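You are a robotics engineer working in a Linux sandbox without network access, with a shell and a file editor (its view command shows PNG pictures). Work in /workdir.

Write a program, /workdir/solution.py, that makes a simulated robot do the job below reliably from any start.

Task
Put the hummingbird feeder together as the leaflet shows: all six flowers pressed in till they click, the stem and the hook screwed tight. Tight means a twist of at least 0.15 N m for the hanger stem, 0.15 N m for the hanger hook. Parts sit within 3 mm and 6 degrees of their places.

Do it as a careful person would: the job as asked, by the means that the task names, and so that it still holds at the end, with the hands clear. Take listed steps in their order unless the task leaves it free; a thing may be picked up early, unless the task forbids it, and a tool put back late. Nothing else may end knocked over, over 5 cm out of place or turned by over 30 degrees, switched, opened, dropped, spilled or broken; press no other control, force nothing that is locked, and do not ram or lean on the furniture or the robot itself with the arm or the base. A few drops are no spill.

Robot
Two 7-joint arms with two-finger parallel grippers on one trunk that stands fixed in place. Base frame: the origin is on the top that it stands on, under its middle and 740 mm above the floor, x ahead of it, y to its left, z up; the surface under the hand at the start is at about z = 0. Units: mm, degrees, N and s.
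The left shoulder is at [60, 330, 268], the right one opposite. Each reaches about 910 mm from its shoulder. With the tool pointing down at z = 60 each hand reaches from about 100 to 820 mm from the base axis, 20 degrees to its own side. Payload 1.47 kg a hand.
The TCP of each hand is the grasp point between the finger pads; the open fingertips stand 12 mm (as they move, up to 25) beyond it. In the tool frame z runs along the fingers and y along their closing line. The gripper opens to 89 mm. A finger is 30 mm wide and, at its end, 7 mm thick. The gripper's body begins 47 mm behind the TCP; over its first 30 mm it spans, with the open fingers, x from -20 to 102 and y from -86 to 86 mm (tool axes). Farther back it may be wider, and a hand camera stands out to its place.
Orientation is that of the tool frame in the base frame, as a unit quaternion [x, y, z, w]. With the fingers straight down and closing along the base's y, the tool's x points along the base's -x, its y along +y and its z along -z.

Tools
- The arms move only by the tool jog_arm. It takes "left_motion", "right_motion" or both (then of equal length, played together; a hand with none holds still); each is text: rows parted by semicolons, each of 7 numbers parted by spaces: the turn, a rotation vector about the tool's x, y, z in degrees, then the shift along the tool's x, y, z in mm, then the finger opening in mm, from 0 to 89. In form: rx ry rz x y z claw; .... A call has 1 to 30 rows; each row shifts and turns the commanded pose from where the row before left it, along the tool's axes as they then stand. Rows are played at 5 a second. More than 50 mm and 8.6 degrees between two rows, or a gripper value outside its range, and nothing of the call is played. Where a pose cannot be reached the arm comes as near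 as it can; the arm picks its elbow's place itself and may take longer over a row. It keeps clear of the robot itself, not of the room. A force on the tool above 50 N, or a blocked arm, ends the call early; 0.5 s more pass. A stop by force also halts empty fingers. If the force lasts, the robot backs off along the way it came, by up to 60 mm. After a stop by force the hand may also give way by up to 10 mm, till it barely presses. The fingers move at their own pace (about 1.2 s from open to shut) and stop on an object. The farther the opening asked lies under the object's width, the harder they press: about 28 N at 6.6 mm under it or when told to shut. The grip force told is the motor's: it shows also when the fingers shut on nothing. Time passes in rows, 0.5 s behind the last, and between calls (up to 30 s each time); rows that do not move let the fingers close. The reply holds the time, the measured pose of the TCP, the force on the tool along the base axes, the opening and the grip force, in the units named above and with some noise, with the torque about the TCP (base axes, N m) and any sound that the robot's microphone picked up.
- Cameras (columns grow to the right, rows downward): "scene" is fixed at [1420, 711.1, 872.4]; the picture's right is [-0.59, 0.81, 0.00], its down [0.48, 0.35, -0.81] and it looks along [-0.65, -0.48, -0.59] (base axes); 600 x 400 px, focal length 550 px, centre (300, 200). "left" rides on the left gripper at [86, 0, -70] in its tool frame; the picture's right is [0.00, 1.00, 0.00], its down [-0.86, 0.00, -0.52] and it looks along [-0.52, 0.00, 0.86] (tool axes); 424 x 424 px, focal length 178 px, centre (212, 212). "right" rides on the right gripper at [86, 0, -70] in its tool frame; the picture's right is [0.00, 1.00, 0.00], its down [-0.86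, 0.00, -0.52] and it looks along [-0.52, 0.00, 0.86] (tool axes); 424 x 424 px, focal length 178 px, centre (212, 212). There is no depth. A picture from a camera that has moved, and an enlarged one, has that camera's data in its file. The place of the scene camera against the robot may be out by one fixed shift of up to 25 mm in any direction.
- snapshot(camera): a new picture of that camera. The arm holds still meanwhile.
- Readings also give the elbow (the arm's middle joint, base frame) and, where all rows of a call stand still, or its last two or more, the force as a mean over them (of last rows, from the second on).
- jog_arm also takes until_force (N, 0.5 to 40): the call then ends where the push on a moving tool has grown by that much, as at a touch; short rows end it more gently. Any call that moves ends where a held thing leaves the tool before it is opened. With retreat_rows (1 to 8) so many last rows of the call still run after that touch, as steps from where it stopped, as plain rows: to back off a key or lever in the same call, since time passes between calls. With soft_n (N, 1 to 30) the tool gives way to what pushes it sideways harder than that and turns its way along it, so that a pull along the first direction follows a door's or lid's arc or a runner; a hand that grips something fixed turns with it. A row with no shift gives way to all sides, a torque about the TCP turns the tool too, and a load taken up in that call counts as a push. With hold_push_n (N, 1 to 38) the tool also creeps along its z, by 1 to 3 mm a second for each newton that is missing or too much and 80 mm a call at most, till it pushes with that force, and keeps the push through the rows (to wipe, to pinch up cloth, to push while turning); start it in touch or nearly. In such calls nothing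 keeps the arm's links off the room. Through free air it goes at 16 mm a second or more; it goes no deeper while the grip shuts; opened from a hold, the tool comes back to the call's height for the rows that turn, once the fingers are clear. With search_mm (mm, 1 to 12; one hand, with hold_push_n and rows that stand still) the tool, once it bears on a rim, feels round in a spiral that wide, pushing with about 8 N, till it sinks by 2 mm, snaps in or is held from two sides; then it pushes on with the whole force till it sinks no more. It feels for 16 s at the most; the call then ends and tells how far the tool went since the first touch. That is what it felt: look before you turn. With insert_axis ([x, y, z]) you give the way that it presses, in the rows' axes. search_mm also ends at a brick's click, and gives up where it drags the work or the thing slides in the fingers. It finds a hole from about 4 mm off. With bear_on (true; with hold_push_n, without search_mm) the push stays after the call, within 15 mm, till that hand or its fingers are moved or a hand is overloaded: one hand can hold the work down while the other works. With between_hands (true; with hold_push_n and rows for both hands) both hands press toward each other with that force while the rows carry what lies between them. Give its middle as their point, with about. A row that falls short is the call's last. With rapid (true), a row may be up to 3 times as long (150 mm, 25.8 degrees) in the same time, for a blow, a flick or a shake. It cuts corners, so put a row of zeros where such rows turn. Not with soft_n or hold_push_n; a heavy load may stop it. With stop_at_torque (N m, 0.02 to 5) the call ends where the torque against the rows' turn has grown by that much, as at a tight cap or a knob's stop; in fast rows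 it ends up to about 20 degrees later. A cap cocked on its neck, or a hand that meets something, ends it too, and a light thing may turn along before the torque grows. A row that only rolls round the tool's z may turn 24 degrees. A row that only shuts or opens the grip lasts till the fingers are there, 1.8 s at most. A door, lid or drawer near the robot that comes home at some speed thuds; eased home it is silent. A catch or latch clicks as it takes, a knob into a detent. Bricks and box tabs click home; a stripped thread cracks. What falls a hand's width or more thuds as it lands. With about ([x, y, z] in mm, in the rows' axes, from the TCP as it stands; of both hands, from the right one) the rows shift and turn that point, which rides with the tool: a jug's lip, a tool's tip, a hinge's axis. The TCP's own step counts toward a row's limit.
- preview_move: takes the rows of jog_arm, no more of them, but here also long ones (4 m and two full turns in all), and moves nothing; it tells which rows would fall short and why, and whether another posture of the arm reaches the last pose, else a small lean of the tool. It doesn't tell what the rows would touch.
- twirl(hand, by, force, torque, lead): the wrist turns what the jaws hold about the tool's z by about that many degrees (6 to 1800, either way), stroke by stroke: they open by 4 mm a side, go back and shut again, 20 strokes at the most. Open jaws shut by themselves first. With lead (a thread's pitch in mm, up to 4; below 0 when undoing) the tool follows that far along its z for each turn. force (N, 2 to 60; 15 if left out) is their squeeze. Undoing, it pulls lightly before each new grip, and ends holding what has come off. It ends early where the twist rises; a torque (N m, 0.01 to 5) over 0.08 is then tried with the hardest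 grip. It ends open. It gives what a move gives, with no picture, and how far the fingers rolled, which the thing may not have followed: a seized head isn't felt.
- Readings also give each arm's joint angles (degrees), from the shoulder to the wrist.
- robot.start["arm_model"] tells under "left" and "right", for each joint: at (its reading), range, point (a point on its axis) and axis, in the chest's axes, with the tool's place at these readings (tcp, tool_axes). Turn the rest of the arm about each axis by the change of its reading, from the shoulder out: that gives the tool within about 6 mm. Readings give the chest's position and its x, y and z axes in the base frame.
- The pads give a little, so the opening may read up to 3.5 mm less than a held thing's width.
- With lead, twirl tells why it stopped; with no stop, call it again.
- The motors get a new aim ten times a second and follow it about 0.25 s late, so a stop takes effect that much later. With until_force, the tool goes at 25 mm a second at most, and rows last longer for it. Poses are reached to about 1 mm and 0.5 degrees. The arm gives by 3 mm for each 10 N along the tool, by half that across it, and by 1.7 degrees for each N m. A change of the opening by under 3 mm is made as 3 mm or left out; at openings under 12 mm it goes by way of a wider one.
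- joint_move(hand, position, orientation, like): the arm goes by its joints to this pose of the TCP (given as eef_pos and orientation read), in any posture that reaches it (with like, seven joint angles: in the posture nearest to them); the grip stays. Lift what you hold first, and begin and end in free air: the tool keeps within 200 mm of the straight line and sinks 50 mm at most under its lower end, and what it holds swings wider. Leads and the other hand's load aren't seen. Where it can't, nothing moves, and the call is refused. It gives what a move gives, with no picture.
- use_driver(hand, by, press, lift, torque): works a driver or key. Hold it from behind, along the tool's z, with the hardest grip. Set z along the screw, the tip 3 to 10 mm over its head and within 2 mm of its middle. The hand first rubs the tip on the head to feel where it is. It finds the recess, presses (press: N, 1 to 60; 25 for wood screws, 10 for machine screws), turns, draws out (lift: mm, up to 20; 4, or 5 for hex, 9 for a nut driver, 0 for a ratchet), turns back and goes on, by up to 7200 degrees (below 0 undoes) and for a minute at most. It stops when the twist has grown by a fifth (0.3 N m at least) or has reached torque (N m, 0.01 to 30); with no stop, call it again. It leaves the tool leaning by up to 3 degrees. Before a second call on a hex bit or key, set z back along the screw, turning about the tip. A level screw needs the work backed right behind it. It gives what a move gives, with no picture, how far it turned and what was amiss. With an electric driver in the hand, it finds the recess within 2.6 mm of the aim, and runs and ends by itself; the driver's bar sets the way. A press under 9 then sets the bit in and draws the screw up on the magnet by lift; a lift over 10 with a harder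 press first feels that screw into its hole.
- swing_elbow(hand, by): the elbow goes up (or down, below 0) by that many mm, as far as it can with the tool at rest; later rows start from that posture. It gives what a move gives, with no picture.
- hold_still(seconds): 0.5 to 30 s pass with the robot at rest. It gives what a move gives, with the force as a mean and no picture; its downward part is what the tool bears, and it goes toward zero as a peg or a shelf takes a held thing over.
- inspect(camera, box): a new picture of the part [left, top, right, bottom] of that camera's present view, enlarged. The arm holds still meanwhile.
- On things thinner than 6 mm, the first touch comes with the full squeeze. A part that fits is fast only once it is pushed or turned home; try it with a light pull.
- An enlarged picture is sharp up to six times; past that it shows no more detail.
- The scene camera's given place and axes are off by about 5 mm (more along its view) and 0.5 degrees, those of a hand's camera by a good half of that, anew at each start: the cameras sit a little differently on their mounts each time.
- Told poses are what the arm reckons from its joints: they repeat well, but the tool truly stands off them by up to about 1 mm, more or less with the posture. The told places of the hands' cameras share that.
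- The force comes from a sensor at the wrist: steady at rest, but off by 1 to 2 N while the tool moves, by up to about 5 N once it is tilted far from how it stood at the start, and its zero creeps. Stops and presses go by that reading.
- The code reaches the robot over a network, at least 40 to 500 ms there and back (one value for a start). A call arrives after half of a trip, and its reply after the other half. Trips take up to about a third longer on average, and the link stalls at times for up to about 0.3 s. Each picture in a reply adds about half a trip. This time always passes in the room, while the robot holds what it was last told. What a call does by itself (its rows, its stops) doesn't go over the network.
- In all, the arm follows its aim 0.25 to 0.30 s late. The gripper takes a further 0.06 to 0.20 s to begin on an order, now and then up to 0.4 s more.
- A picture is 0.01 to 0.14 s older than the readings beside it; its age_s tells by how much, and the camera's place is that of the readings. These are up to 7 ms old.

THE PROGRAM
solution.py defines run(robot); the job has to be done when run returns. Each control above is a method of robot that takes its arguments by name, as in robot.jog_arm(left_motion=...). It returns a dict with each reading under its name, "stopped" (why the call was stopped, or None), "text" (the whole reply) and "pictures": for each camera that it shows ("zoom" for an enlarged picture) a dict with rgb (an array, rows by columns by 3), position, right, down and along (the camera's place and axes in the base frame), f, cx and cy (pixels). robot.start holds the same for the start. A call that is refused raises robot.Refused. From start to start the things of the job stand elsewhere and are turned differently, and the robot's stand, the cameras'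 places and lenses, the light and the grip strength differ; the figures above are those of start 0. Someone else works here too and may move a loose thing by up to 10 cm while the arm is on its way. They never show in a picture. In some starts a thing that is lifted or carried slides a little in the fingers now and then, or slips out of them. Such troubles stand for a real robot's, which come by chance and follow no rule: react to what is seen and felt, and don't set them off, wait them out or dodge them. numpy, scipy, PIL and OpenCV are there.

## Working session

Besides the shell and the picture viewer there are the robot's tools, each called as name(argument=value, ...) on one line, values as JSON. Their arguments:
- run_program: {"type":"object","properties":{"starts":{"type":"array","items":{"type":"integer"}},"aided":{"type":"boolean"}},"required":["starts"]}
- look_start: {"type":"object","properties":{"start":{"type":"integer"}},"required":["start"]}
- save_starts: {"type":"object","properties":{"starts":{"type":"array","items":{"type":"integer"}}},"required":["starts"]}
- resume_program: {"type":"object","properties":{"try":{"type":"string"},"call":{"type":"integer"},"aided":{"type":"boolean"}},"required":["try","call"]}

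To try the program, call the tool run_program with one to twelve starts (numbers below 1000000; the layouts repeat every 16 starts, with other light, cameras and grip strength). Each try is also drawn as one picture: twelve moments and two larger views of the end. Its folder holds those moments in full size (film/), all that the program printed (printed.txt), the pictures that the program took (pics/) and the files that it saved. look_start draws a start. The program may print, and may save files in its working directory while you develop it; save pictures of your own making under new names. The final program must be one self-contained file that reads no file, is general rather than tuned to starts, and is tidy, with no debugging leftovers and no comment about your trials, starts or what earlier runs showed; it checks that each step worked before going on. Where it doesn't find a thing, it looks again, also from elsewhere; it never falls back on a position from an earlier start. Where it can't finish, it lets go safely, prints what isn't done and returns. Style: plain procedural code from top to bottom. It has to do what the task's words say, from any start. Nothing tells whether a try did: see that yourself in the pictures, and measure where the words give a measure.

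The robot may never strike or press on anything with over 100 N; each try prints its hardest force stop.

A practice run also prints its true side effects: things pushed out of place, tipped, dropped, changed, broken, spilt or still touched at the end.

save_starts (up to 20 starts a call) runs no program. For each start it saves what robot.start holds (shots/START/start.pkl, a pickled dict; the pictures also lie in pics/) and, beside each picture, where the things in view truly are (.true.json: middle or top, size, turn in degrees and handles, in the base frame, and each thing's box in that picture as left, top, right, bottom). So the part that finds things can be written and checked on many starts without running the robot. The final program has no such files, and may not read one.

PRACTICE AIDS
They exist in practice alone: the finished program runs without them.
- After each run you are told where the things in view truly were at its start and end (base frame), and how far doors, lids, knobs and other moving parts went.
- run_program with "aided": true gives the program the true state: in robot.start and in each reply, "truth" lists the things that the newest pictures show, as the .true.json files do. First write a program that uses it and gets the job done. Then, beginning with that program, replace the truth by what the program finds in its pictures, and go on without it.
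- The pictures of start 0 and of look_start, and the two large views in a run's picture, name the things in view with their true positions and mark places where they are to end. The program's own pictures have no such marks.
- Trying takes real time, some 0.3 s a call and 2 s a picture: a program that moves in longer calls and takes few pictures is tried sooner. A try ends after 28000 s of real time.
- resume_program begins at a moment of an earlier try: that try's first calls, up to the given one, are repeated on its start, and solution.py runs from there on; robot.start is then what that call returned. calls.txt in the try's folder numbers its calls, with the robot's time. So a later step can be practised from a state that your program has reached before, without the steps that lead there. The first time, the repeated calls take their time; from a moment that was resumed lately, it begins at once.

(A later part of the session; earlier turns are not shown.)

```bash
cd /workdir && ls && wc -l src/* && cat mk.sh && cat src/a_head.py src/b_geom.py src/c_shapes.py
```

```text
__pycache__
cal1.py
e.py
fitshape.py
gather.py
lib0.py
mk.sh
mont.py
off.py
pics
runs
shots
shp.py
solution.py
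src
start0
t1.py
t2.py
t3.py
t4.py
t5.py
t6.py
v
   11 src/a_head.py
   58 src/b_geom.py
   39 src/c_shapes.py
  195 src/d_fit.py
  132 src/e_arm.py
   89 src/f_see.py
   61 src/g_survey.py
   43 src/x_dev.py
  628 total
#!/bin/bash
cd /workdir; cat src/[a-w]_*.py src/x_dev.py "$1" > solution.py; python3 -m py_compile solution.py
import cv2
import numpy as np
from scipy import ndimage
from scipy.spatial.transform import Rotation

UP = np.array([0.0, 0.0, 1.0])
MOUNT = np.array([86.0, 0.0, -70.0])
HANDS = ("left", "right")
CAMERA_AXES = np.array([[0.0, 1.0, 0.0], [-0.856, 0.0, -0.517], [-0.517, 0.0, 0.856]])

state = {}


# ---------------------------------------------------------------- geometry

def unit(v):
    return v / np.linalg.norm(v)


def wrap(degrees):
    return (degrees + 180) % 360 - 180


def turn(vector):
    """Rotation matrix of a rotation vector in degrees."""
    return cv2.Rodrigues(np.radians(np.asarray(vector, float)))[0]


def turn_vector(R):
    return Rotation.from_matrix(R).as_rotvec(degrees=True)


def angle(a, b):
    return np.degrees(np.arctan2(np.linalg.norm(np.cross(a, b)), a @ b))


def bearing(v):
    return np.degrees(np.arctan2(v[1], v[0]))


def swing(a, b):
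    """The shortest rotation that takes direction a to direction b."""
    axis = np.cross(a, b)
    if np.linalg.norm(axis) < 1e-9:
        axis = np.cross(a, [0.6, 0.8, 0.0])
    return turn(unit(axis) * angle(a, b))


def pose(position=(0, 0, 0), R=np.eye(3)):
    T = np.eye(4)
    T[:3, :3], T[:3, 3] = R, position
    return T


def inverse(T):
    return pose(-T[:3, :3].T @ T[:3, 3], T[:3, :3].T)


def shifted(T, by):
    return pose(T[:3, 3] + by, T[:3, :3])


def apply(T, points):
    return np.asarray(points, float) @ T[:3, :3].T + T[:3, 3]


def aim(heading, tilt=0.0):
    """Tool orientation: camera side toward `heading`, fingers raised that way by `tilt`."""
    return turn(UP * heading) @ turn([0, -tilt, 0]) @ np.diag([1.0, -1.0, -1.0])


# ---------------------------------------------------------------- shapes of the parts
# A shape is a list of convex pieces. Its origin is the middle of its foot, its z its axis.

def lathe(profile, centre=(0.0, 0.0), sides=32):
    a = np.linspace(0, 2 * np.pi, sides, endpoint=False)
    return np.vstack([np.column_stack([centre[0] + r * np.cos(a), centre[1] + r * np.sin(a), 0 * a + z])
                      for r, z in profile])


def circle(radius, count, first=0.0):
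    a = np.radians(first) + np.arange(count) * 2 * np.pi / count
    return np.column_stack([radius * np.cos(a), radius * np.sin(a), 0 * a])


def wire(corners, radius):
    ball = lathe([(radius * np.cos(a), radius * np.sin(a)) for a in np.radians([-75, -40, 0, 40, 75])], sides=10)
    return [np.vstack([ball + a, ball + b]) for a, b in zip(corners, corners[1:])]


PETAL = [(4.9, 13.2), (7.7, 16.8), (8.4, 20.7), (6.3, 23.1)]
BOW = [(12.9 * np.sin(a), 0, 37.9 - 12.9 * np.cos(a)) for a in np.radians(np.linspace(43, 269, 8))]
SHAPES = {
    "flower": [lathe([(3.8, 0), (4.35, 0.6), (4.35, 10)]), lathe([(7.85, 8), (9.1, 14)])]
              + [lathe(PETAL, centre) for centre in circle(7.65, 5)],
    "hook": [lathe([(10.3, 0), (11, 0.7), (11, 10.5), (10.3, 11.2), (1.5, 15.5)])]
            + wire([(0, 0, 13.5), (0, 0, 21.6)] + BOW, 2.15),
    "moat": [lathe([(26.9, 3), (28, 27)], sides=48), lathe([(8, 0), (8, 30)])],
    "stem": [lathe([(12, 0), (12.8, 0.8), (12.8, 13.3), (12, 14.1)]), lathe([(9, 14), (5, 19)]),
             lathe([(5, 14), (5, 72)]), lathe([(10, 71.3), (10, 75.4)]), lathe([(2.8, 75), (2.8, 109.3), (1.8, 110.5)])],
    "cover": [lathe([(80, 7), (80, 8.2), (76, 12.5)], sides=96)],
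    "stud": [lathe([(2.8, 54), (2.8, 58.6), (1.8, 59.8)])],
    "post": [lathe([(11.1, 4.2), (8, 35.8)]), lathe([(2.8, 35), (2.8, 58.6), (1.8, 59.8)])],
}
MIDDLES = {kind: (np.vstack(pieces).min(0) + np.vstack(pieces).max(0)) / 2 * UP for kind, pieces in SHAPES.items()}
MARKS = {"flower": [20.4 * UP], "cover": circle(54.1, 6) + 11.0 * UP}
LOOSE = (9, 9, 9, 30, 30, 30)
STANDING = (9, 9, 0.2, 0.2, 0.2, 30)
```

```bash
cd /workdir && cat src/d_fit.py src/e_arm.py
```

```text
# ---------------------------------------------------------------- fitting shapes to pictures

def project(view, points):
    local = (np.asarray(points, float) - view["origin"]) @ view["axes"].T
    return view["f"] * local[..., :2] / local[..., 2:] + view["centre"]


def ray(view, pixels):
    flat = (np.asarray(pixels, float) - view["centre"]) / view["f"]
    return np.concatenate([flat, np.ones_like(flat[..., :1])], -1) @ view["axes"]


def at_height(view, pixels, z):
    direction = ray(view, pixels)
    return view["origin"] + direction * (z - view["origin"][2]) / direction[..., 2:]


def scale_at(view, point):
    """Pixels per millimetre at a point."""
    return view["f"] / ((point - view["origin"]) @ view["axes"][2])


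def sample(image, pixels):
    pixels = np.ascontiguousarray(pixels, np.float32)
    return cv2.remap(image, pixels, None, cv2.INTER_LINEAR, borderMode=cv2.BORDER_REPLICATE)


def within(view, pixels, margin=0):
    height, width = view["rgb"].shape[:2]
    return ((pixels >= margin) & (pixels <= [width - 1 - margin, height - 1 - margin])).all(-1)


def silhouette(view, pieces, T):
    """Mask of a shape, and the hull of each of its convex pieces."""
    mask = np.zeros(view["rgb"].shape[:2], np.uint8)
    hulls = []
    for piece in pieces:
        pixels = np.clip(project(view, apply(T, piece)), -5000, 5000)
        order = cv2.convexHull(pixels.astype(np.float32), returnPoints=False)[:, 0]
        cv2.fillConvexPoly(mask, np.round(pixels[order] * 16).astype(np.int32), 1, shift=4)
        order = np.append(order, order[0])
        hulls.append((piece[order], pixels[order]))
    return mask, hulls


def outline(view, pieces, T):
    """Points on the outline of a shape: in its own frame, as pixels, and their normals."""
    mask, hulls = silhouette(view, pieces, T)
    found = []
    for points, pixels in hulls:
        sides = np.diff(pixels, axis=0)
        lengths = np.linalg.norm(sides, axis=1) + 1e-9
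        ends = np.cumsum(lengths)
        along = np.arange(0, ends[-1], 4.0)
        k = np.searchsorted(ends, along)
        back = ((ends[k] - along) / lengths[k])[:, None]
        normals = sides[k, ::-1] * [1, -1] / lengths[k, None]
        found.append(np.hstack([points[k] * back + points[k + 1] * (1 - back), normals]))
    points, normals = np.hsplit(np.vstack(found), [3])
    pixels = project(view, apply(T, points))
    keep = within(view, pixels, 4) & (sample(mask, (pixels + 2.5 * normals)[None])[0] == 0)
    return points[keep], pixels[keep], normals[keep]


def find_edges(view, pixels, normals, reach):
    """Along each normal, the offset to the outermost place where the part's tint ends, and whether it does."""
    span = int(reach * view["scale"]) + 6
    steps = np.arange(-span, span + 1)
    lines = pixels[:, None] + normals[:, None] * steps[:, None]
    tints = sample(view["tint"], lines)
    inside, outside = tints[:, :-6], tints[:, 6:]
    change = np.linalg.norm(np.diff(sample(view["rgb"], lines), axis=1), axis=2)
    sharp = change[:, 2:-3] + change[:, 3:-2]
    peak = sharp >= ndimage.maximum_filter1d(sharp, 5, axis=1)
    ends = peak & (inside > (1.0 if reach > 2 else 0.6)) & (outside < 0.85) & (inside - outside > 0.33)
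    k = 2 * span - 3 - ends[:, ::-1].argmax(1)
    rows = np.arange(len(k))
    near = k[:, None] + np.arange(-3, 3)
    weight = change[rows[:, None], near] ** 3 + 1e-9
    offsets = (weight * (steps[near] + 0.5)).sum(1) / weight.sum(1)
    hidden = sample(view["hidden"], lines)[rows, k + 3] > 0
    return offsets, ends.any(1) & ~hidden & within(view, lines[rows, k], 3)


def sight_planes(view, pixel):
    """Normals of two planes that meet in the line of sight through a pixel."""
    return np.column_stack([np.eye(2), (view["centre"] - pixel) / view["f"]]) @ view["axes"]


def intersect(views, pixels):
    planes = [sight_planes(view, pixel) for view, pixel in zip(views, pixels)]
    levels = [plane @ view["origin"] for view, plane in zip(views, planes)]
    return np.linalg.lstsq(np.vstack(planes), np.concatenate(levels), rcond=None)[0]


def sighted_marks(view, kind, T, reach):
    """The marks of a part (holes, a flower's eye) that a picture shows: their numbers and pixels."""
    found = {}
    if angle(T[:3, 2], view["origin"] - T[:3, 3]) < 65:
        for k, mark in enumerate(MARKS.get(kind, [])):
            for pixel in view["marks"]:
                if np.linalg.norm(pixel - project(view, apply(T, mark))) < reach * view["scale"]:
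                    found[k] = pixel
    return found


def observations(view, kind, T, reach):
    """Points of a part, each with a plane through the camera that it should lie in, its miss and a weight."""
    points, pixels, normals = outline(view, SHAPES[kind], T)
    planes, weights = np.zeros((0, 3)), np.zeros(0)
    if len(points):
        offsets, good = find_edges(view, pixels, normals, reach)
        flat = (pixels + normals * offsets[:, None] - view["centre"]) / view["f"]
        planes = np.column_stack([normals, -(normals * flat).sum(1)]) @ view["axes"]
        points, planes, weights = points[good], planes[good], np.full(good.sum(), 300 / len(good))
    for k, pixel in sighted_marks(view, kind, T, reach + 2).items():
        points = np.vstack([points, MARKS[kind][k], MARKS[kind][k]])
        planes, weights = np.vstack([planes, sight_planes(view, pixel)]), np.append(weights, [80, 80])
    points, planes = apply(T, points), planes / np.linalg.norm(planes, axis=1, keepdims=True)
    miss = ((points - view["origin"]) * planes).sum(1)
    return points, planes, miss, weights / (1 + (miss / max(0.25, reach / 2 - 0.3)) ** 2)


def refine(views, kind, T, spread=LOOSE, frame=np.eye(3), reach=5, calibrate=False):
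    """Move a part until its outline and marks lie where the pictures show them.

    `spread` is how far it may be off along and about the axes of `frame`.
    With `calibrate`, the seat of the hand's camera is corrected along with it.
    """
    axes = np.kron(np.eye(2), frame)
    prior = np.diag(np.repeat([0, 0, 3.0 ** -2, 0.5 ** -2], 3))
    prior[:6, :6] = axes @ np.diag(np.power(spread, -2.0)) @ axes.T
    count = 12 if calibrate else 6
    moved = np.zeros(12)
    for width in np.maximum(reach * 0.75 ** np.arange(10), 1):
        pivot = apply(T, MIDDLES[kind])
        normal, pull = prior.copy(), -prior @ moved
        for view in views:
            points, planes, miss, weights = observations(view, kind, T, width)
            R = view["tool"][:3, :3]
            J = np.hstack([planes, np.radians(np.cross(points - pivot, planes)),
                           -planes @ R, np.radians(np.cross(planes, points - view["origin"])) @ R])
            normal += J.T @ (J * weights[:, None])
            pull -= J.T @ (weights * miss)
        step = np.linalg.solve(normal[:count, :count], pull[:count])
        moved[:count] += step
        T = pose(pivot + step[:3], turn(step[3:6])) @ shifted(T, -pivot)
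        if calibrate:
            state["mount"][views[0]["hand"]] += step[6:]
            views = [mounted(view) for view in views]
    return T


def agreement(views, kind, T):
    """How well a part at a pose covers its colour in the pictures, from 0 to 1."""
    shares = []
    for view in views:
        shape = silhouette(view, SHAPES[kind], T)[0]
        around = cv2.dilate(shape, np.ones((int(8 * view["scale"]) | 1,) * 2, np.uint8)) > 0
        either = ((shape > 0) | (view["mask"] & around)) & (view["hidden"] == 0)
        shares.append((view["mask"] & (shape > 0)).sum() / max(either.sum(), 0.3 * shape.sum(), 1))
    return float(np.mean(shares))


def lying_ways(kind):
    """Orientations in which a part may have come to rest."""
    leans, rolls = {"flower": ((0, 58, 90, 180), (0, 36)), "hook": ((0, 98), range(0, 360, 45)),
                    "moat": ((0, 25, 90, 180), (0,)), "stem": ((0, 15, 92), (0,))}[kind]
    return [turn(UP * way) @ turn([0, lean, 0]) @ turn(UP * roll) for lean in leans for roll in rolls
            for way in range(0, 360 if lean % 180 else 1, 24)]


def identify(views, kind, point):
    """The pose of a part near a point from two or more close pictures, and how well it agrees with them."""
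    small = [dict(view, f=view["f"] / 4, centre=(view["centre"] - 1.5) / 4, rgb=view["rgb"][::4, ::4],
                  signs=cv2.resize(view["mask"].astype(np.float32), None, fx=0.25, fy=0.25, interpolation=cv2.INTER_AREA) - 0.5)
             for view in views]
    guesses = []
    for R in lying_ways(kind):
        T = pose(point - R @ MIDDLES[kind], R)
        pixels = []
        for view in small:
            shape = silhouette(view, SHAPES[kind], T)[0].astype(np.float32)
            room = int(20 * view["scale"] / 4)
            scores = cv2.matchTemplate(np.pad(view["signs"], room), shape, cv2.TM_CCORR)
            pixels.append(project(view, point) + cv2.minMaxLoc(scores)[3] - room)
        T = shifted(T, intersect(small, pixels) - point)
        guesses.append((sum((silhouette(view, SHAPES[kind], T)[0] * view["signs"]).sum() for view in small), T))
    guesses.sort(key=lambda guess: -guess[0])
    upright = [T for _, T in guesses if T[2, 2] > 0.99]
    fits = [refine(views, kind, T) for T in upright[:1] + [T for _, T in guesses[:4]]]
    T = max(fits, key=lambda T: agreement(views, kind, T) + sum(0.04 * len(sighted_marks(view, kind, T, 1)) for view in views))
    return T, agreement(views, kind, T)


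# ---------------------------------------------------------------- the arms

def chain(hand, joints):
    """Axes and points of an arm's joints, and the pose of its tool."""
    arm = state["arms"][hand]
    R, offset = np.eye(3), state["chest"]
    axes, points = [], []
    for axis, point, change in zip(arm["axis"], arm["point"], joints - arm["at"]):
        axes.append(R @ axis)
        points.append(R @ point + offset)
        R = R @ turn(axis * change)
        offset = points[-1] - R @ point
    return np.array(axes), np.array(points), pose(R @ arm["tcp"] + offset, R @ arm["tool_axes"].T)


def shoulder(hand):
    return state["arms"][hand]["point"][0] + state["chest"]


def converge(hand, T, joints):
    """Joint angles near the given ones that reach T with the elbow up; None if there are none."""
    low, high = state["arms"][hand]["range"].T
    freedom = np.array([1, 1, 0.15, 1, 1, 1, 2.0])
    for _ in range(25):
        axes, points, now = chain(hand, joints)
        error = np.concatenate([(T[:3, 3] - now[:3, 3]) / 5, np.degrees(cv2.Rodrigues(T[:3, :3] @ now[:3, :3].T)[0][:, 0])])
        if np.abs(error).max() < 0.1:
            return joints
        J = np.vstack([np.radians(np.cross(axes, now[:3, 3] - points).T) / 5, axes.T]) * freedom
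        step = freedom * (J.T @ np.linalg.solve(J @ J.T + 0.002 * np.eye(6), error))
        joints = joints + step * min(1, 30 / np.abs(step).max())
        joints = np.clip(joints, low + [8, 8, 8, 25, 8, 8, 12], high - [8, 8, 8, 12, 8, 8, 12])
    return None


def posture(hand, T):
    """The most comfortable joint angles for a tool pose; None if it is out of reach."""
    wrist = T[:3, 3] - 247 * T[:3, 2] - shoulder(hand)
    if np.linalg.norm(wrist) > 725:
        return None
    side = 1 if hand == "left" else -1
    lean = T[:3, 2] @ np.cross(UP, unit(wrist * [1, 1, 0]))
    roll = wrap(bearing(T[:3, 1]) + 90 - bearing(wrist))
    for twist in (0, 70, -70) if abs(lean) > 0.3 else (0,):
        seed = np.array([-side * bearing(wrist), 20, 0, 110, twist, 45, side * roll])
        joints = converge(hand, T, seed)
        if joints is not None and abs(joints[2]) < 45 and abs(joints[4]) < 125:
            return joints
    return None


def command(name, **arguments):
    """Call the robot and keep its readings."""
    reply = getattr(state["robot"], name)(**arguments)
    if "time" in reply:
        state["reading"] = reply
    return reply


def read(hand, name):
    return np.array(state["reading"][f"{hand}_{name}"], float)


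def tool(hand):
    return pose(read(hand, "eef_pos"), Rotation.from_quat(read(hand, "orientation")).as_matrix())


def play(hand, rows, **options):
    """Play rows of (turn, shift) with the present finger setting, and keep track of the commanded pose."""
    for first in range(0, len(rows), 30):
        batch = rows[first:first + 30]
        text = "; ".join(" ".join(f"{v:.3f}" for v in [*row, state["claw"][hand]]) for row in batch)
        reply = command("jog_arm", **{hand + "_motion": text}, **options)
        before = aimed = state["aimed"][hand]
        for row in batch:
            aimed = aimed @ pose(row[3:], turn(row[:3]))
        now, way = tool(hand), aimed[:3, 3] - before[:3, 3]
        if reply["stopped"] and np.linalg.norm(way) > 0.5:
            aimed = shifted(aimed, unit(way) * ((now[:3, 3] - aimed[:3, 3]) @ unit(way)))
        gap, twist = now[:3, 3] - aimed[:3, 3], turn_vector(now[:3, :3] @ aimed[:3, :3].T)
        share = 1.0 if np.linalg.norm(gap) > 1.5 or np.linalg.norm(twist) > 1.2 else 0.1
        state["aimed"][hand] = pose(aimed[:3, 3] + share * gap, turn(share * twist) @ aimed[:3, :3])
        if reply["stopped"]:
            break
    return reply


def glide(hand, goal, step=30.0, **options):
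    """Move the tool on a straight line to a pose."""
    start = state["aimed"][hand]
    shift = goal[:3, 3] - start[:3, 3]
    spin = turn_vector(start[:3, :3].T @ goal[:3, :3])
    count = int(max(np.linalg.norm(shift) / step, np.linalg.norm(spin) / 7)) + 1
    rows = [np.concatenate([spin, (start[:3, :3] @ turn(spin * k / count)).T @ shift]) / count for k in range(count)]
    return play(hand, rows + [np.zeros(6)], **options)


def slide(hand, position, step=30.0, **options):
    """Move the tool to a position without turning it."""
    return glide(hand, pose(position, state["aimed"][hand][:3, :3]), step, **options)


def slide_by(hand, shift, step=30.0, **options):
    return slide(hand, state["aimed"][hand][:3, 3] + shift, step, **options)


def set_claw(hand, opening):
    """Drive the fingers to an opening and tell where they stopped."""
    state["claw"][hand] = float(np.clip(opening, 0, 89))
    play(hand, [np.zeros(6)] * 2)
    return float(read(hand, "grip_width"))


def swing_to(hand, T, joints):
    reply = command("joint_move", hand=hand, position=T[:3, 3].tolist(),
                    orientation=Rotation.from_matrix(T[:3, :3]).as_quat().tolist(), like=joints.tolist())
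    state["aimed"][hand] = tool(hand) if reply["stopped"] else T
    return reply


def begin(robot):
    start = robot.start
    state.clear()
    state.update(robot=robot, reading=start, chest=np.array(start["chest position"], float), claw={}, arms={},
                 mount={}, aimed={}, scene=start["pictures"]["scene"])
    for hand in HANDS:
        state["arms"][hand] = {key: np.array(value, float) for key, value in start["arm_model"][hand].items()}
        state["claw"][hand] = 89.0
        state["aimed"][hand] = tool(hand)
        state["mount"][hand] = np.zeros(6)
```

```bash
cd /workdir && cat src/f_see.py src/g_survey.py src/x_dev.py off.py
```

```text
# ---------------------------------------------------------------- pictures

def mounted(view):
    """Set the place of a hand's picture from the tool's pose and the camera's measured seat."""
    T, error = view["tool"], state["mount"][view["hand"]]
    view["origin"] = apply(T, MOUNT + error[:3])
    view["axes"] = view["told_axes"] @ turn(T[:3, :3] @ error[3:]).T
    return view


def as_view(camera, picture):
    axes = np.array([picture["right"], picture["down"], picture["along"]], float)
    view = {"rgb": cv2.GaussianBlur(picture["rgb"].astype(np.float32), (0, 0), 0.7), "f": picture["f"],
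            "centre": np.array([picture["cx"], picture["cy"]]) - 0.5}
    if camera == "scene":
        return dict(view, origin=np.array(picture["position"], float), axes=axes)
    return mounted(dict(view, hand=camera, tool=tool(camera), told_axes=axes))


def snapshot(camera):
    return as_view(camera, command("snapshot", camera=camera)["pictures"][camera])


def close_up(camera, point, size):
    """An enlarged picture, `size` millimetres across, of the place round a point."""
    if camera == "scene":
        view = as_view(camera, state["scene"])
    else:
        T = tool(camera)
        view = mounted({"hand": camera, "tool": T, "told_axes": CAMERA_AXES @ T[:3, :3].T,
                        "f": 178.1, "centre": np.array([212.0, 212.0])})
    half = np.clip(size / 2 * scale_at(view, point), 35, 211)
    middle = np.clip(project(view, point), half, 2 * view["centre"] - half)
    box = np.round(np.concatenate([middle - half, middle + half])).astype(int).tolist()
    return as_view(camera, command("inspect", camera=camera, box=box)["pictures"]["zoom"])


def tint(rgb, kind):
    """How much each pixel has of the colour of a kind of part; from 1 on it counts as that colour."""
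    r, g, b = np.moveaxis(rgb + 3, -1, 0)
    if kind == "moat":
        return np.log(g / np.maximum(r, 0.9 * b)) / 0.25
    red = np.log(r / np.maximum(g, b)) / 0.75
    if kind == "cover":
        return red
    golden = np.log(g / b) / 0.69 * (g < 1.15 * r) * (r > 20)
    return np.maximum(red, golden) if kind == "post" else golden


def blobs(mask):
    """Labels of the connected parts of a mask, and for each its number, middle and area."""
    count, labels, stats, middles = cv2.connectedComponentsWithStats(mask.astype(np.uint8))
    return labels, [(k, middles[k], stats[k, 4]) for k in range(1, count)]


def cover_holes(view, scale):
    """Pixels of the middles of the holes through the cover."""
    redness = np.clip(view["rgb"][..., 0] - view["rgb"][..., 1:].max(2), 0, 255).astype(np.uint8)
    around = cv2.medianBlur(redness, int(20 * scale) | 1)
    labels, gaps = blobs((redness < 0.4 * around) & (around > 25))
    found = []
    for k, middle, area in gaps:
        if 15 < area / scale ** 2 < 160 and within(view, middle, 6 * scale):
            spread = np.sqrt(np.linalg.eigvalsh(np.cov(np.nonzero(labels == k))))
            if area > 0.93 * 4 * np.pi * spread.prod() and 6 < 4 * spread[1] / scale < 15:
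                found.append(middle)
    return found


def flower_eyes(view, scale, mask):
    """Pixels of the dark middles of flowers."""
    light = np.minimum(view["rgb"].max(2), 255).astype(np.uint8)
    dark = mask & (light < 0.55 * cv2.medianBlur(light, int(8 * scale) | 1)) & (tint(view["rgb"], "flower") < 1.2)
    return [middle for _, middle, area in blobs(dark)[1] if 3 < area / scale ** 2 < 26]


def prepared(view, kind, point):
    """A picture with the maps that the fit of a part near a point needs."""
    scale, tints = scale_at(view, point), tint(view["rgb"], kind)
    disc = cv2.getStructuringElement(cv2.MORPH_ELLIPSE, (int(scale) | 1,) * 2)
    coloured = cv2.morphologyEx((tints > 1).astype(np.uint8), cv2.MORPH_CLOSE, disc)
    mask = cv2.morphologyEx(coloured, cv2.MORPH_OPEN, disc) > 0
    labels, gaps = blobs(~mask)
    mask |= np.isin(labels, [k for k, _, area in gaps if area < (2500 if kind == "moat" else 150) * scale ** 2])
    fingers = (view["rgb"].max(2) < 60) & (np.ptp(view["rgb"], axis=2) < 14) & ~mask
    marks = cover_holes(view, scale) if kind == "cover" else flower_eyes(view, scale, mask) if kind == "flower" else []
    return dict(view, scale=scale, tint=tints, mask=mask, hidden=fingers.astype(np.float32), marks=marks)


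# ---------------------------------------------------------------- finding the boards and the leaflet

def table_grid(z):
    x, y = np.meshgrid(np.arange(100, 900, 2.0), np.arange(-760, 760, 2.0), indexing="ij")
    return np.dstack([x, y, 0 * x + z])


def seen_from_above(view, z):
    """A picture laid on the table at a height, and where it shows anything."""
    grid = table_grid(z)
    pixels = project(view, grid)
    colours = sample(view["rgb"], pixels) + 1
    shown = within(view, pixels) & (pixels[..., 1] < 335) & ((grid - view["origin"]) @ view["axes"][2] > 0)
    return colours, shown & (colours.max(2) > 0.4 * np.median(colours[shown].max(1)))


def whiteness(view, z):
    """A map of the table: 1 where it is white, -1 where it is wood, 0 where it is not seen."""
    colours, shown = seen_from_above(view, z)
    blue = np.log(colours[..., 2] / colours[..., 0])
    return np.clip((blue - np.percentile(blue[shown], 25) - 0.27) / 0.1, -1, 1) * shown


def balance(view):
    """Learn a camera's colour cast from the white things on the table."""
    colours = seen_from_above(view, 10)[0]
    white = np.median(colours[(whiteness(view, 10) > 0.9) & (colours.max(2) < 250)], axis=0)
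    state["white"][view["hand"]] *= white / white.mean()


def match_patches(chart, patches):
    """The pose at which rectangles (x from, x to, y from, y to, value) fit a map best, and how well."""
    x, y = np.meshgrid(*2 * [np.arange(-240, 241, 2.0)], indexing="ij")
    pattern = np.zeros(x.shape, np.float32)
    for x0, x1, y0, y1, value in patches:
        pattern[(x > x0) & (x < x1) & (y > y0) & (y < y1)] = value
    best = (0, pose())
    for yaw in range(-30, 31):
        turned = cv2.warpAffine(pattern, cv2.getRotationMatrix2D((120, 120), yaw, 1), pattern.shape)
        scores = cv2.filter2D(chart, -1, turned, borderType=cv2.BORDER_CONSTANT) / np.abs(pattern).sum()
        place = np.unravel_index(scores.argmax(), scores.shape)
        if scores[place] > best[0]:
            best = (scores[place], pose([100 + 2 * place[0], 2 * place[1] - 760, 0], turn(UP * yaw)))
    return best


def find_fixtures(views):
    """Find the peg board and the foot of the leaflet in wide pictures."""
    board = [(-177, 177, -152, 152, -1), (-165, 165, -140, 140, 1), (-153, 153, -128, 128, 0),
             (15, 135, -110, 110, 0.3), (29, 51, -96, 96, -1), (99, 121, -96, 96, -1)]
    leaflet = [(-16, 16, -237, 237, -1), (-16, 0, -213, 213, 1)]
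    for name, z, patches in (("board", 10, board), ("leaflet", 0, leaflet)):
        chart = np.clip(sum(whiteness(view, z) for view in views), -1, 1).astype(np.float32)
        if name == "leaflet":
            chart[table_grid(0)[..., 0] > 520] = 0
        score, T = match_patches(chart, patches)
        state["score"][name] = score
        if score > 0.4:
            state["fixtures"][name] = T

import pickle
from PIL import Image
np.set_printoptions(precision=1,suppress=True,linewidth=200)
def show(h,tag=''):
    r=state['reading']; T=tool(h)
    extra=[l[:230] for l in r['text'].split('\n') if not l.startswith(('left_','right_','chest','time','left joints','right joints'))]
    print(tag,'t',r['time'],T[:3,3],'hd %.1f tl %.1f'%(wrap(bearing(T[:3,1])+90),angle(T[:3,2],-UP)),'F',r[h+'_force'],'T',r[h+'_ft_torque'],'w',r[h+'_grip_width'],r[h+'_finger_force'],extra or '')
def fly(h,p,hd,tl=0):
    T=pose(p,aim(hd,tl)); q=posture(h,T); swing_to(h,T,q); return q
def line(h,p,step=30,**k): return slide(h,np.array(p,float),step,**k)
def save(name,view,kind=None,T=None):
    im=np.clip(view['rgb'],0,255).astype(np.uint8)
    if kind:
        for q in np.round(outline(view,SHAPES[kind],T)[1]).astype(int): im[q[1]-1:q[1]+1,q[0]-1:q[0]+1]=(0,0,255)
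    Image.fromarray(im).save(name+'.png')
def holes(view,z):
    r=view['rgb'][...,0]; bg=cv2.medianBlur(np.clip(r,0,255).astype(np.uint8),91).astype(np.float32)
    n,lab,st,ce=cv2.connectedComponentsWithStats((r<.72*bg).astype(np.uint8))
    return [at_height(view,ce[i],z) for i in range(1,n) if 150<st[i,4]<2500 and st[i,4]>0.68*st[i,2]*st[i,3]]
def cal0():
    state['mount']['left']=np.array([.86,1.93,1.57,.04,.39,.63]);state['mount']['right']=np.array([-1.7,-2.4,0,-.08,-.13,-.7])

def look(h,kind,T,size,name=None,**k):
    mid=apply(T,np.vstack(SHAPES[kind]).mean(0)); v=prepared(close_up(h,mid,size),kind,mid); T=refine([v],kind,T,**k)
    if name: save(name,v,kind,T)
    return v,T
def pp(tag,T): print(tag,np.round(T[:3,3],2).tolist(),'axis',np.round(T[:3,2],3).tolist())
def tell(*names):
    for t in command('snapshot',camera='scene').get('truth') or []:
        if any(n in t['name'] for n in names): print('   TRUE',t['name'],t['centre'],t['yaw'],t['tilt'],t['foot_top_z'])
def findpost(h):
    v=snapshot(h); n,lab,st,ce=cv2.connectedComponentsWithStats(colour_mask(v,'red').astype(np.uint8))
    c=[at_height(v,ce[i],20) for i in range(1,n) if st[i,4]>20]; c=min(c,key=lambda p:np.linalg.norm(p[:2]-[540,-10]))
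    return look(h,'post',pose([c[0],c[1],0]),90,'post',stiffness=(.1,10))[1]
def resume(robot,claws={}):
    st=robot.start
    if 'arm_model' not in st or 'scene' not in st['pictures']:
        import types
        d=pickle.load(open('/workdir/shots/0/start.pkl','rb'))
        r=robot.hold_still(seconds=.5)
        robot.start=dict(r,arm_model=d['arm_model'],pictures=d['pictures'])
    begin(robot); state['claw'].update(claws)
import glob,pickle,time,sys,json
for f in sorted(glob.glob('/workdir/src/[a-x]_*.py')): exec(compile(open(f).read(),f,'exec'))
def load(run):
    log,truth=pickle.load(open(f'/workdir/runs/{run}/log.pkl','rb'))
    return {t:dict(v,rgb=v['rgb'].astype(np.float32),truth=x) for t,v,x in log},truth
def tile(ims,cols,name='v/a.png',size=None):
    ims=[np.clip(i,0,255).astype(np.uint8) for i in ims]
    ims=[np.dstack([i]*3) if i.ndim==2 else i for i in ims]
    if size: ims=[cv2.resize(i,(size,size*i.shape[0]//i.shape[1]),interpolation=cv2.INTER_AREA) for i in ims]
    h=max(i.shape[0] for i in ims); w=max(i.shape[1] for i in ims); rows=-(-len(ims)//cols)
    out=np.zeros((rows*h,cols*w,3),np.uint8)
    for k,i in enumerate(ims): out[k//cols*h:k//cols*h+i.shape[0],k%cols*w:k%cols*w+i.shape[1]]=i
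    Image.fromarray(out).save('/workdir/'+name)
RUNS=sorted(p.split('/')[-2] for p in glob.glob('/workdir/runs/01[89]_*/log.pkl'))
def prep(r):
    L,T=load(r); state.update(white={h:np.ones(3) for h in HANDS},score={},fixtures={},mount={h:np.zeros(6) for h in HANDS})
    balance(L['A']); balance(L['C'])
    for v in L.values(): v['rgb']=(v['rgb']/state['white'][v['hand']]).astype(np.float32)
    try:
        state['mount']['left']=pickle.load(open('/workdir/v/mounts.pkl','rb'))[0][r].copy()
        for v in L.values(): mounted(v)
    except Exception: pass
    return L,T
def draw(v,kind,T):
    im=v['rgb'].copy()
    for q in np.round(outline(v,SHAPES[kind],T)[1]).astype(int): im[q[1]-1:q[1]+1,q[0]-1:q[0]+1]=(0,0,255)
    for q in np.round(v.get('marks',[])).astype(int): im[q[1]-2:q[1]+2,q[0]-2:q[0]+2]=(0,255,255)
    return im
```

```bash
cd /workdir && cat gather.py t6.py t4.py t2.py mont.py; cat e.py | head -80; ls runs | head -60; ls shots
```

```text
def pack(v): return dict(v,rgb=np.clip(np.round(v['rgb']),0,255).astype(np.uint8))
def run(robot):
    begin(robot); log=[]; truth=[]
    def note(r):
        for t in r.get('truth') or []:
            if not any(t['name']==u['name'] and np.linalg.norm(np.subtract(t['centre'],u['centre']))<8 for u in truth): truth.append(t)
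    note(robot.start)
    def snap(h,tag):
        r=command('snapshot',camera=h); note(r); log.append((tag,pack(as_view(h,r['pictures'][h])),r.get('truth')))
    def zoom(h,tag,p,size): log.append((tag,pack(close_up(h,np.array(p,float),size)),None))
    fly('right',[540,-90,300],0,5); snap('right','A'); line('right',[540,-330,300],45); snap('right','B')
    c=np.array([t for t in truth if 'cover' in t['name']][0]['centre']); c[2]=20
    az=bearing(c-shoulder('right'))
    for k,(roll,d,side) in enumerate([(-110,150,0),(0,150,50),(110,150,0),(20,80,-25)]):
        R=aim(az+roll); glide('right',pose(c+UP*d+R[:,1]*side,R),40); zoom('right','cal%d'%k,c,230)
    c=np.array([t for t in truth if 'dish' in t['name']][0]['centre'])
    fly('right',[c[0],c[1],170],bearing(c-shoulder('right'))); snap('right','dishw'); zoom('right','post',c,100)
    fly('right',[380,-480,300],-20)
    fly('left',[540,110,300],0,15); snap('left','C'); line('left',[540,350,300],45); snap('left','D')
    parts=[t for t in truth if t['name'].split()[-1] in('flower','hook','moat','stem')]
    for k,t in enumerate(sorted(parts,key=lambda t:t['centre'][1])):
        c=np.array(t['centre']); n=t['name'].split()[-1]; off=c-shoulder('left'); az=bearing(off); d=np.linalg.norm(off[:2])
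        p=c-unit(off*[1,1,0])*max(0,d-660); p[2]=190 if n=='stem' else 155
        size={'flower':80,'hook':110,'moat':110,'stem':170}[n]; s=1 if k%2 else -1
        fly('left',p,az+50*s); zoom('left','%s %d a'%(n,k),c,size)
        play('left',[np.array([0,0,20*s,0,0,0])]*5+[np.zeros(6)]); zoom('left','%s %d b'%(n,k),c,size); log[-1]=log[-1][:2]+(t,)
    pickle.dump((log,truth),open('log.pkl','wb'))
exec(open('/workdir/off.py').read())
from scipy.optimize import least_squares
ims=[];data=[]
def square_up(views,T):
    seen=[apply(inverse(T),at_height(v,p,T[2,3]+11)) for v in views for p in v['marks']]
    turns=[np.exp(6j*np.arctan2(p[1],p[0])) for p in seen if abs(np.hypot(*p[:2])-54)<12]
    return T@pose(R=turn(UP*np.degrees(np.angle(sum(turns)))/6))
for r in RUNS:
    L,T=prep(r); c=np.array([t for t in T if 'cover' in t['name']][0]['centre']); c[2]=10
    vs=[prepared(L['cal%d'%k],'cover',c) for k in range(4)]
    keep=[v['tint'] for v in vs]
    if len(sys.argv)<2:
        for v in vs: v['tint']=v['tint']*0
    C=square_up(vs,pose(c+[3,-3,0])); C=refine(vs,'cover',C,STANDING,reach=10,calibrate=True)
    for v,t in zip(vs,keep): v['tint']=t
    e=[np.linalg.norm(p-project(v,apply(C,MARKS['cover'][k])))/v['scale'] for v in vs for k,p in sighted_marks(v,'cover',C,3).items()]
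    for v in vs:
        pts,pix,nor=outline(v,SHAPES['cover'],C); off,good=find_edges(v,pix,nor,4 if len(sys.argv)<2 else 1.5); data.append((v,C,(pix+nor*off[:,None])[good]))
    d=[t for t in T if 'dish' in t['name']][0]['centre']; d=np.array([d[0],d[1],0]); v=prepared(mounted(L['post']),'post',d); P=refine([v],'post',pose(d+[3,3,0]),STANDING)
    print(r,np.round(state['mount']['right'],2).tolist(),len(e),'%.2f %.2f'%(np.mean(e),max(e)),C[:3,3]-c,'%.2f'%agreement(vs,'cover',C),'post',P[:3,3]-d,'%.2f'%agreement([v],'post',P))
    ims+=[draw(vs[0],'cover',C),draw(vs[3],'cover',C)]
def res(x):
    o=[]
    for v,C,px in data:
        a=np.linalg.norm(at_height(v,px,C[2,3]+x[1])[:,:2]-C[:2,3],axis=1)-x[0]; b=np.linalg.norm(at_height(v,px,C[2,3]+x[3])[:,:2]-C[:2,3],axis=1)-x[2]
        o.append(np.minimum(a,b))
    return np.concatenate(o)
f=least_squares(res,[79,0,78,11],loss='cauchy',f_scale=.2); print(np.round(f.x,2).tolist(),np.median(np.abs(f.fun)))
tile(ims[:12],6,size=330)
exec(open('/workdir/off.py').read())
ims=[];res={};rng=np.random.default_rng(0)
for r in RUNS:
    L,T=prep(r); out=r[4:]; t0=time.time()
    for k in L:
        if k.endswith(' b'):
            kind=k.split()[0]; t=L[k]['truth']; c=np.array(t['centre'])+rng.normal(0,4,3)
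            vs=[prepared(L[k[:-1]+x],kind,c) for x in 'ab']; F,s=identify(vs,kind,c); res[r,k]=F
            tl=angle(F[:3,2],UP); bad=abs(tl-t['tilt'])>5 or s<(.85 if kind in("flower","moat") else .7)
            out+=' %s%.2f/%+.0f%s'%(kind[0],s,tl-t['tilt'],'!' if bad else '')
            if bad: ims+=[draw(v,kind,F) for v in vs]
    print(out,'%.1f'%(time.time()-t0))
pickle.dump(res,open('v/fits.pkl','wb'))
if ims: tile(ims[:40],8,size=240)
exec(open('/workdir/off.py').read())
ims=[]
for r in RUNS:
    L,T=load(r); state.update(white={h:np.ones(3) for h in HANDS},score={})
    out=r
    for ks in('AB','CD','ABCD'):
        state['fixtures']={}; t0=time.time(); find_fixtures([L[k] for k in ks])
        for n,key,off in(('board','peg',0),('leaflet','leaflet',92)):
            b=[t for t in T if key in t['name']][0]; P=pose([*b['centre'][:2],0],turn(UP*(b['yaw']-90)))@pose([off,0,0])
            F=state['fixtures'].get(n); E=inverse(P)@F if F is not None else None
            out+=' | %.2f '%state['score'][n]+('none' if F is None else '%3.0f %3.0f %2.0f'%(E[0,3],E[1,3],bearing(E[:3,0])))
    balance(L['A']); balance(L['C']); print(out,np.round(state['white']['left'],2).tolist(),'%.1f'%(time.time()-t0))
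    ims.append(128+100*np.clip(sum(whiteness(L[k],0) for k in 'AB'),-1,1))
tile(ims,4,size=450)
import sys
from PIL import Image
out=sys.argv[1]; cols=int(sys.argv[2]); fs=sys.argv[3:]
ims=[Image.open(f).convert('RGB') for f in fs]
w=max(i.width for i in ims);h=max(i.height for i in ims)
M=Image.new('RGB',(w*cols,h*((len(ims)+cols-1)//cols)))
for k,i in enumerate(ims): M.paste(i,((k%cols)*w,(k//cols)*h))
M.save(out); print(M.size,[i.size for i in ims])
def rel():
    t={x['name']:x for x in command('snapshot',camera='scene').get('truth') or []}
    print('    ',[(n[7:],t[n]['centre'][:2],t[n]['yaw']) for n in t if n[7:] in('dish','cover','stem')], t['hanger stem']['foot_top_z'])
def J(h,rows,**k):
    return command('jog_arm',**{h+'_motion':'; '.join('0 0 %.2f 0 0 %.3f %.1f'%tuple(r) for r in rows)},**k)
def run(robot):
    resume(robot,dict(left=38,right=0)); cal0(); h='right'
    J(h,[(0,-3.3,0),(0,0,30)]); show(h,'open')
    for k in range(7):
        by=-160-read(h,'joint angles')[6]
        J(h,[(by/14,0,30)]*14+[(0,0,0)]); show(h,'grip')
        n=14 if k<3 else 28
        r=J(h,[(0,4,0)]+[(320/n,.9/n,0)]*n,stop_at_torque=.08); show(h,'turn'); print(read(h,'joint angles')[6])
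        if r['stopped']: break
        J(h,[(0,-4,0),(0,0,30)]); show(h,'open')
        if tool(h)[2,3]<128: return
    rel()
    if read(h,'joint angles')[6]>60:
        J(h,[(0,-4,0),(0,0,30)]+[(-20,0,30)]*8+[(0,0,0),(0,4,0)]); show(h,'regrip')
    for k in range(4):
        J(h,[(5,0,0)]*3); show(h,'more')
    rel()
    for k in range(3):
        J(h,[(0,2,0)]+[(5,0,0)]*3); show(h,'more+2')
    rel()
002_start1
003_start0
004_start0
005_start0
006_start0
007_start0
008_start0
009_start0
010_start0
011_start0
012_start0
013_start0
014_start0
015_start0
016_start0
017_start0
018_start17
018_start19
018_start22
018_start25
019_start18
019_start20
019_start21
019_start23
019_start24
019_start26
019_start27
019_start28
019_start29
019_start30
019_start31
019_start32
0
1
10
11
12
13
14
15
2
3
4
5
6
7
8
9
```

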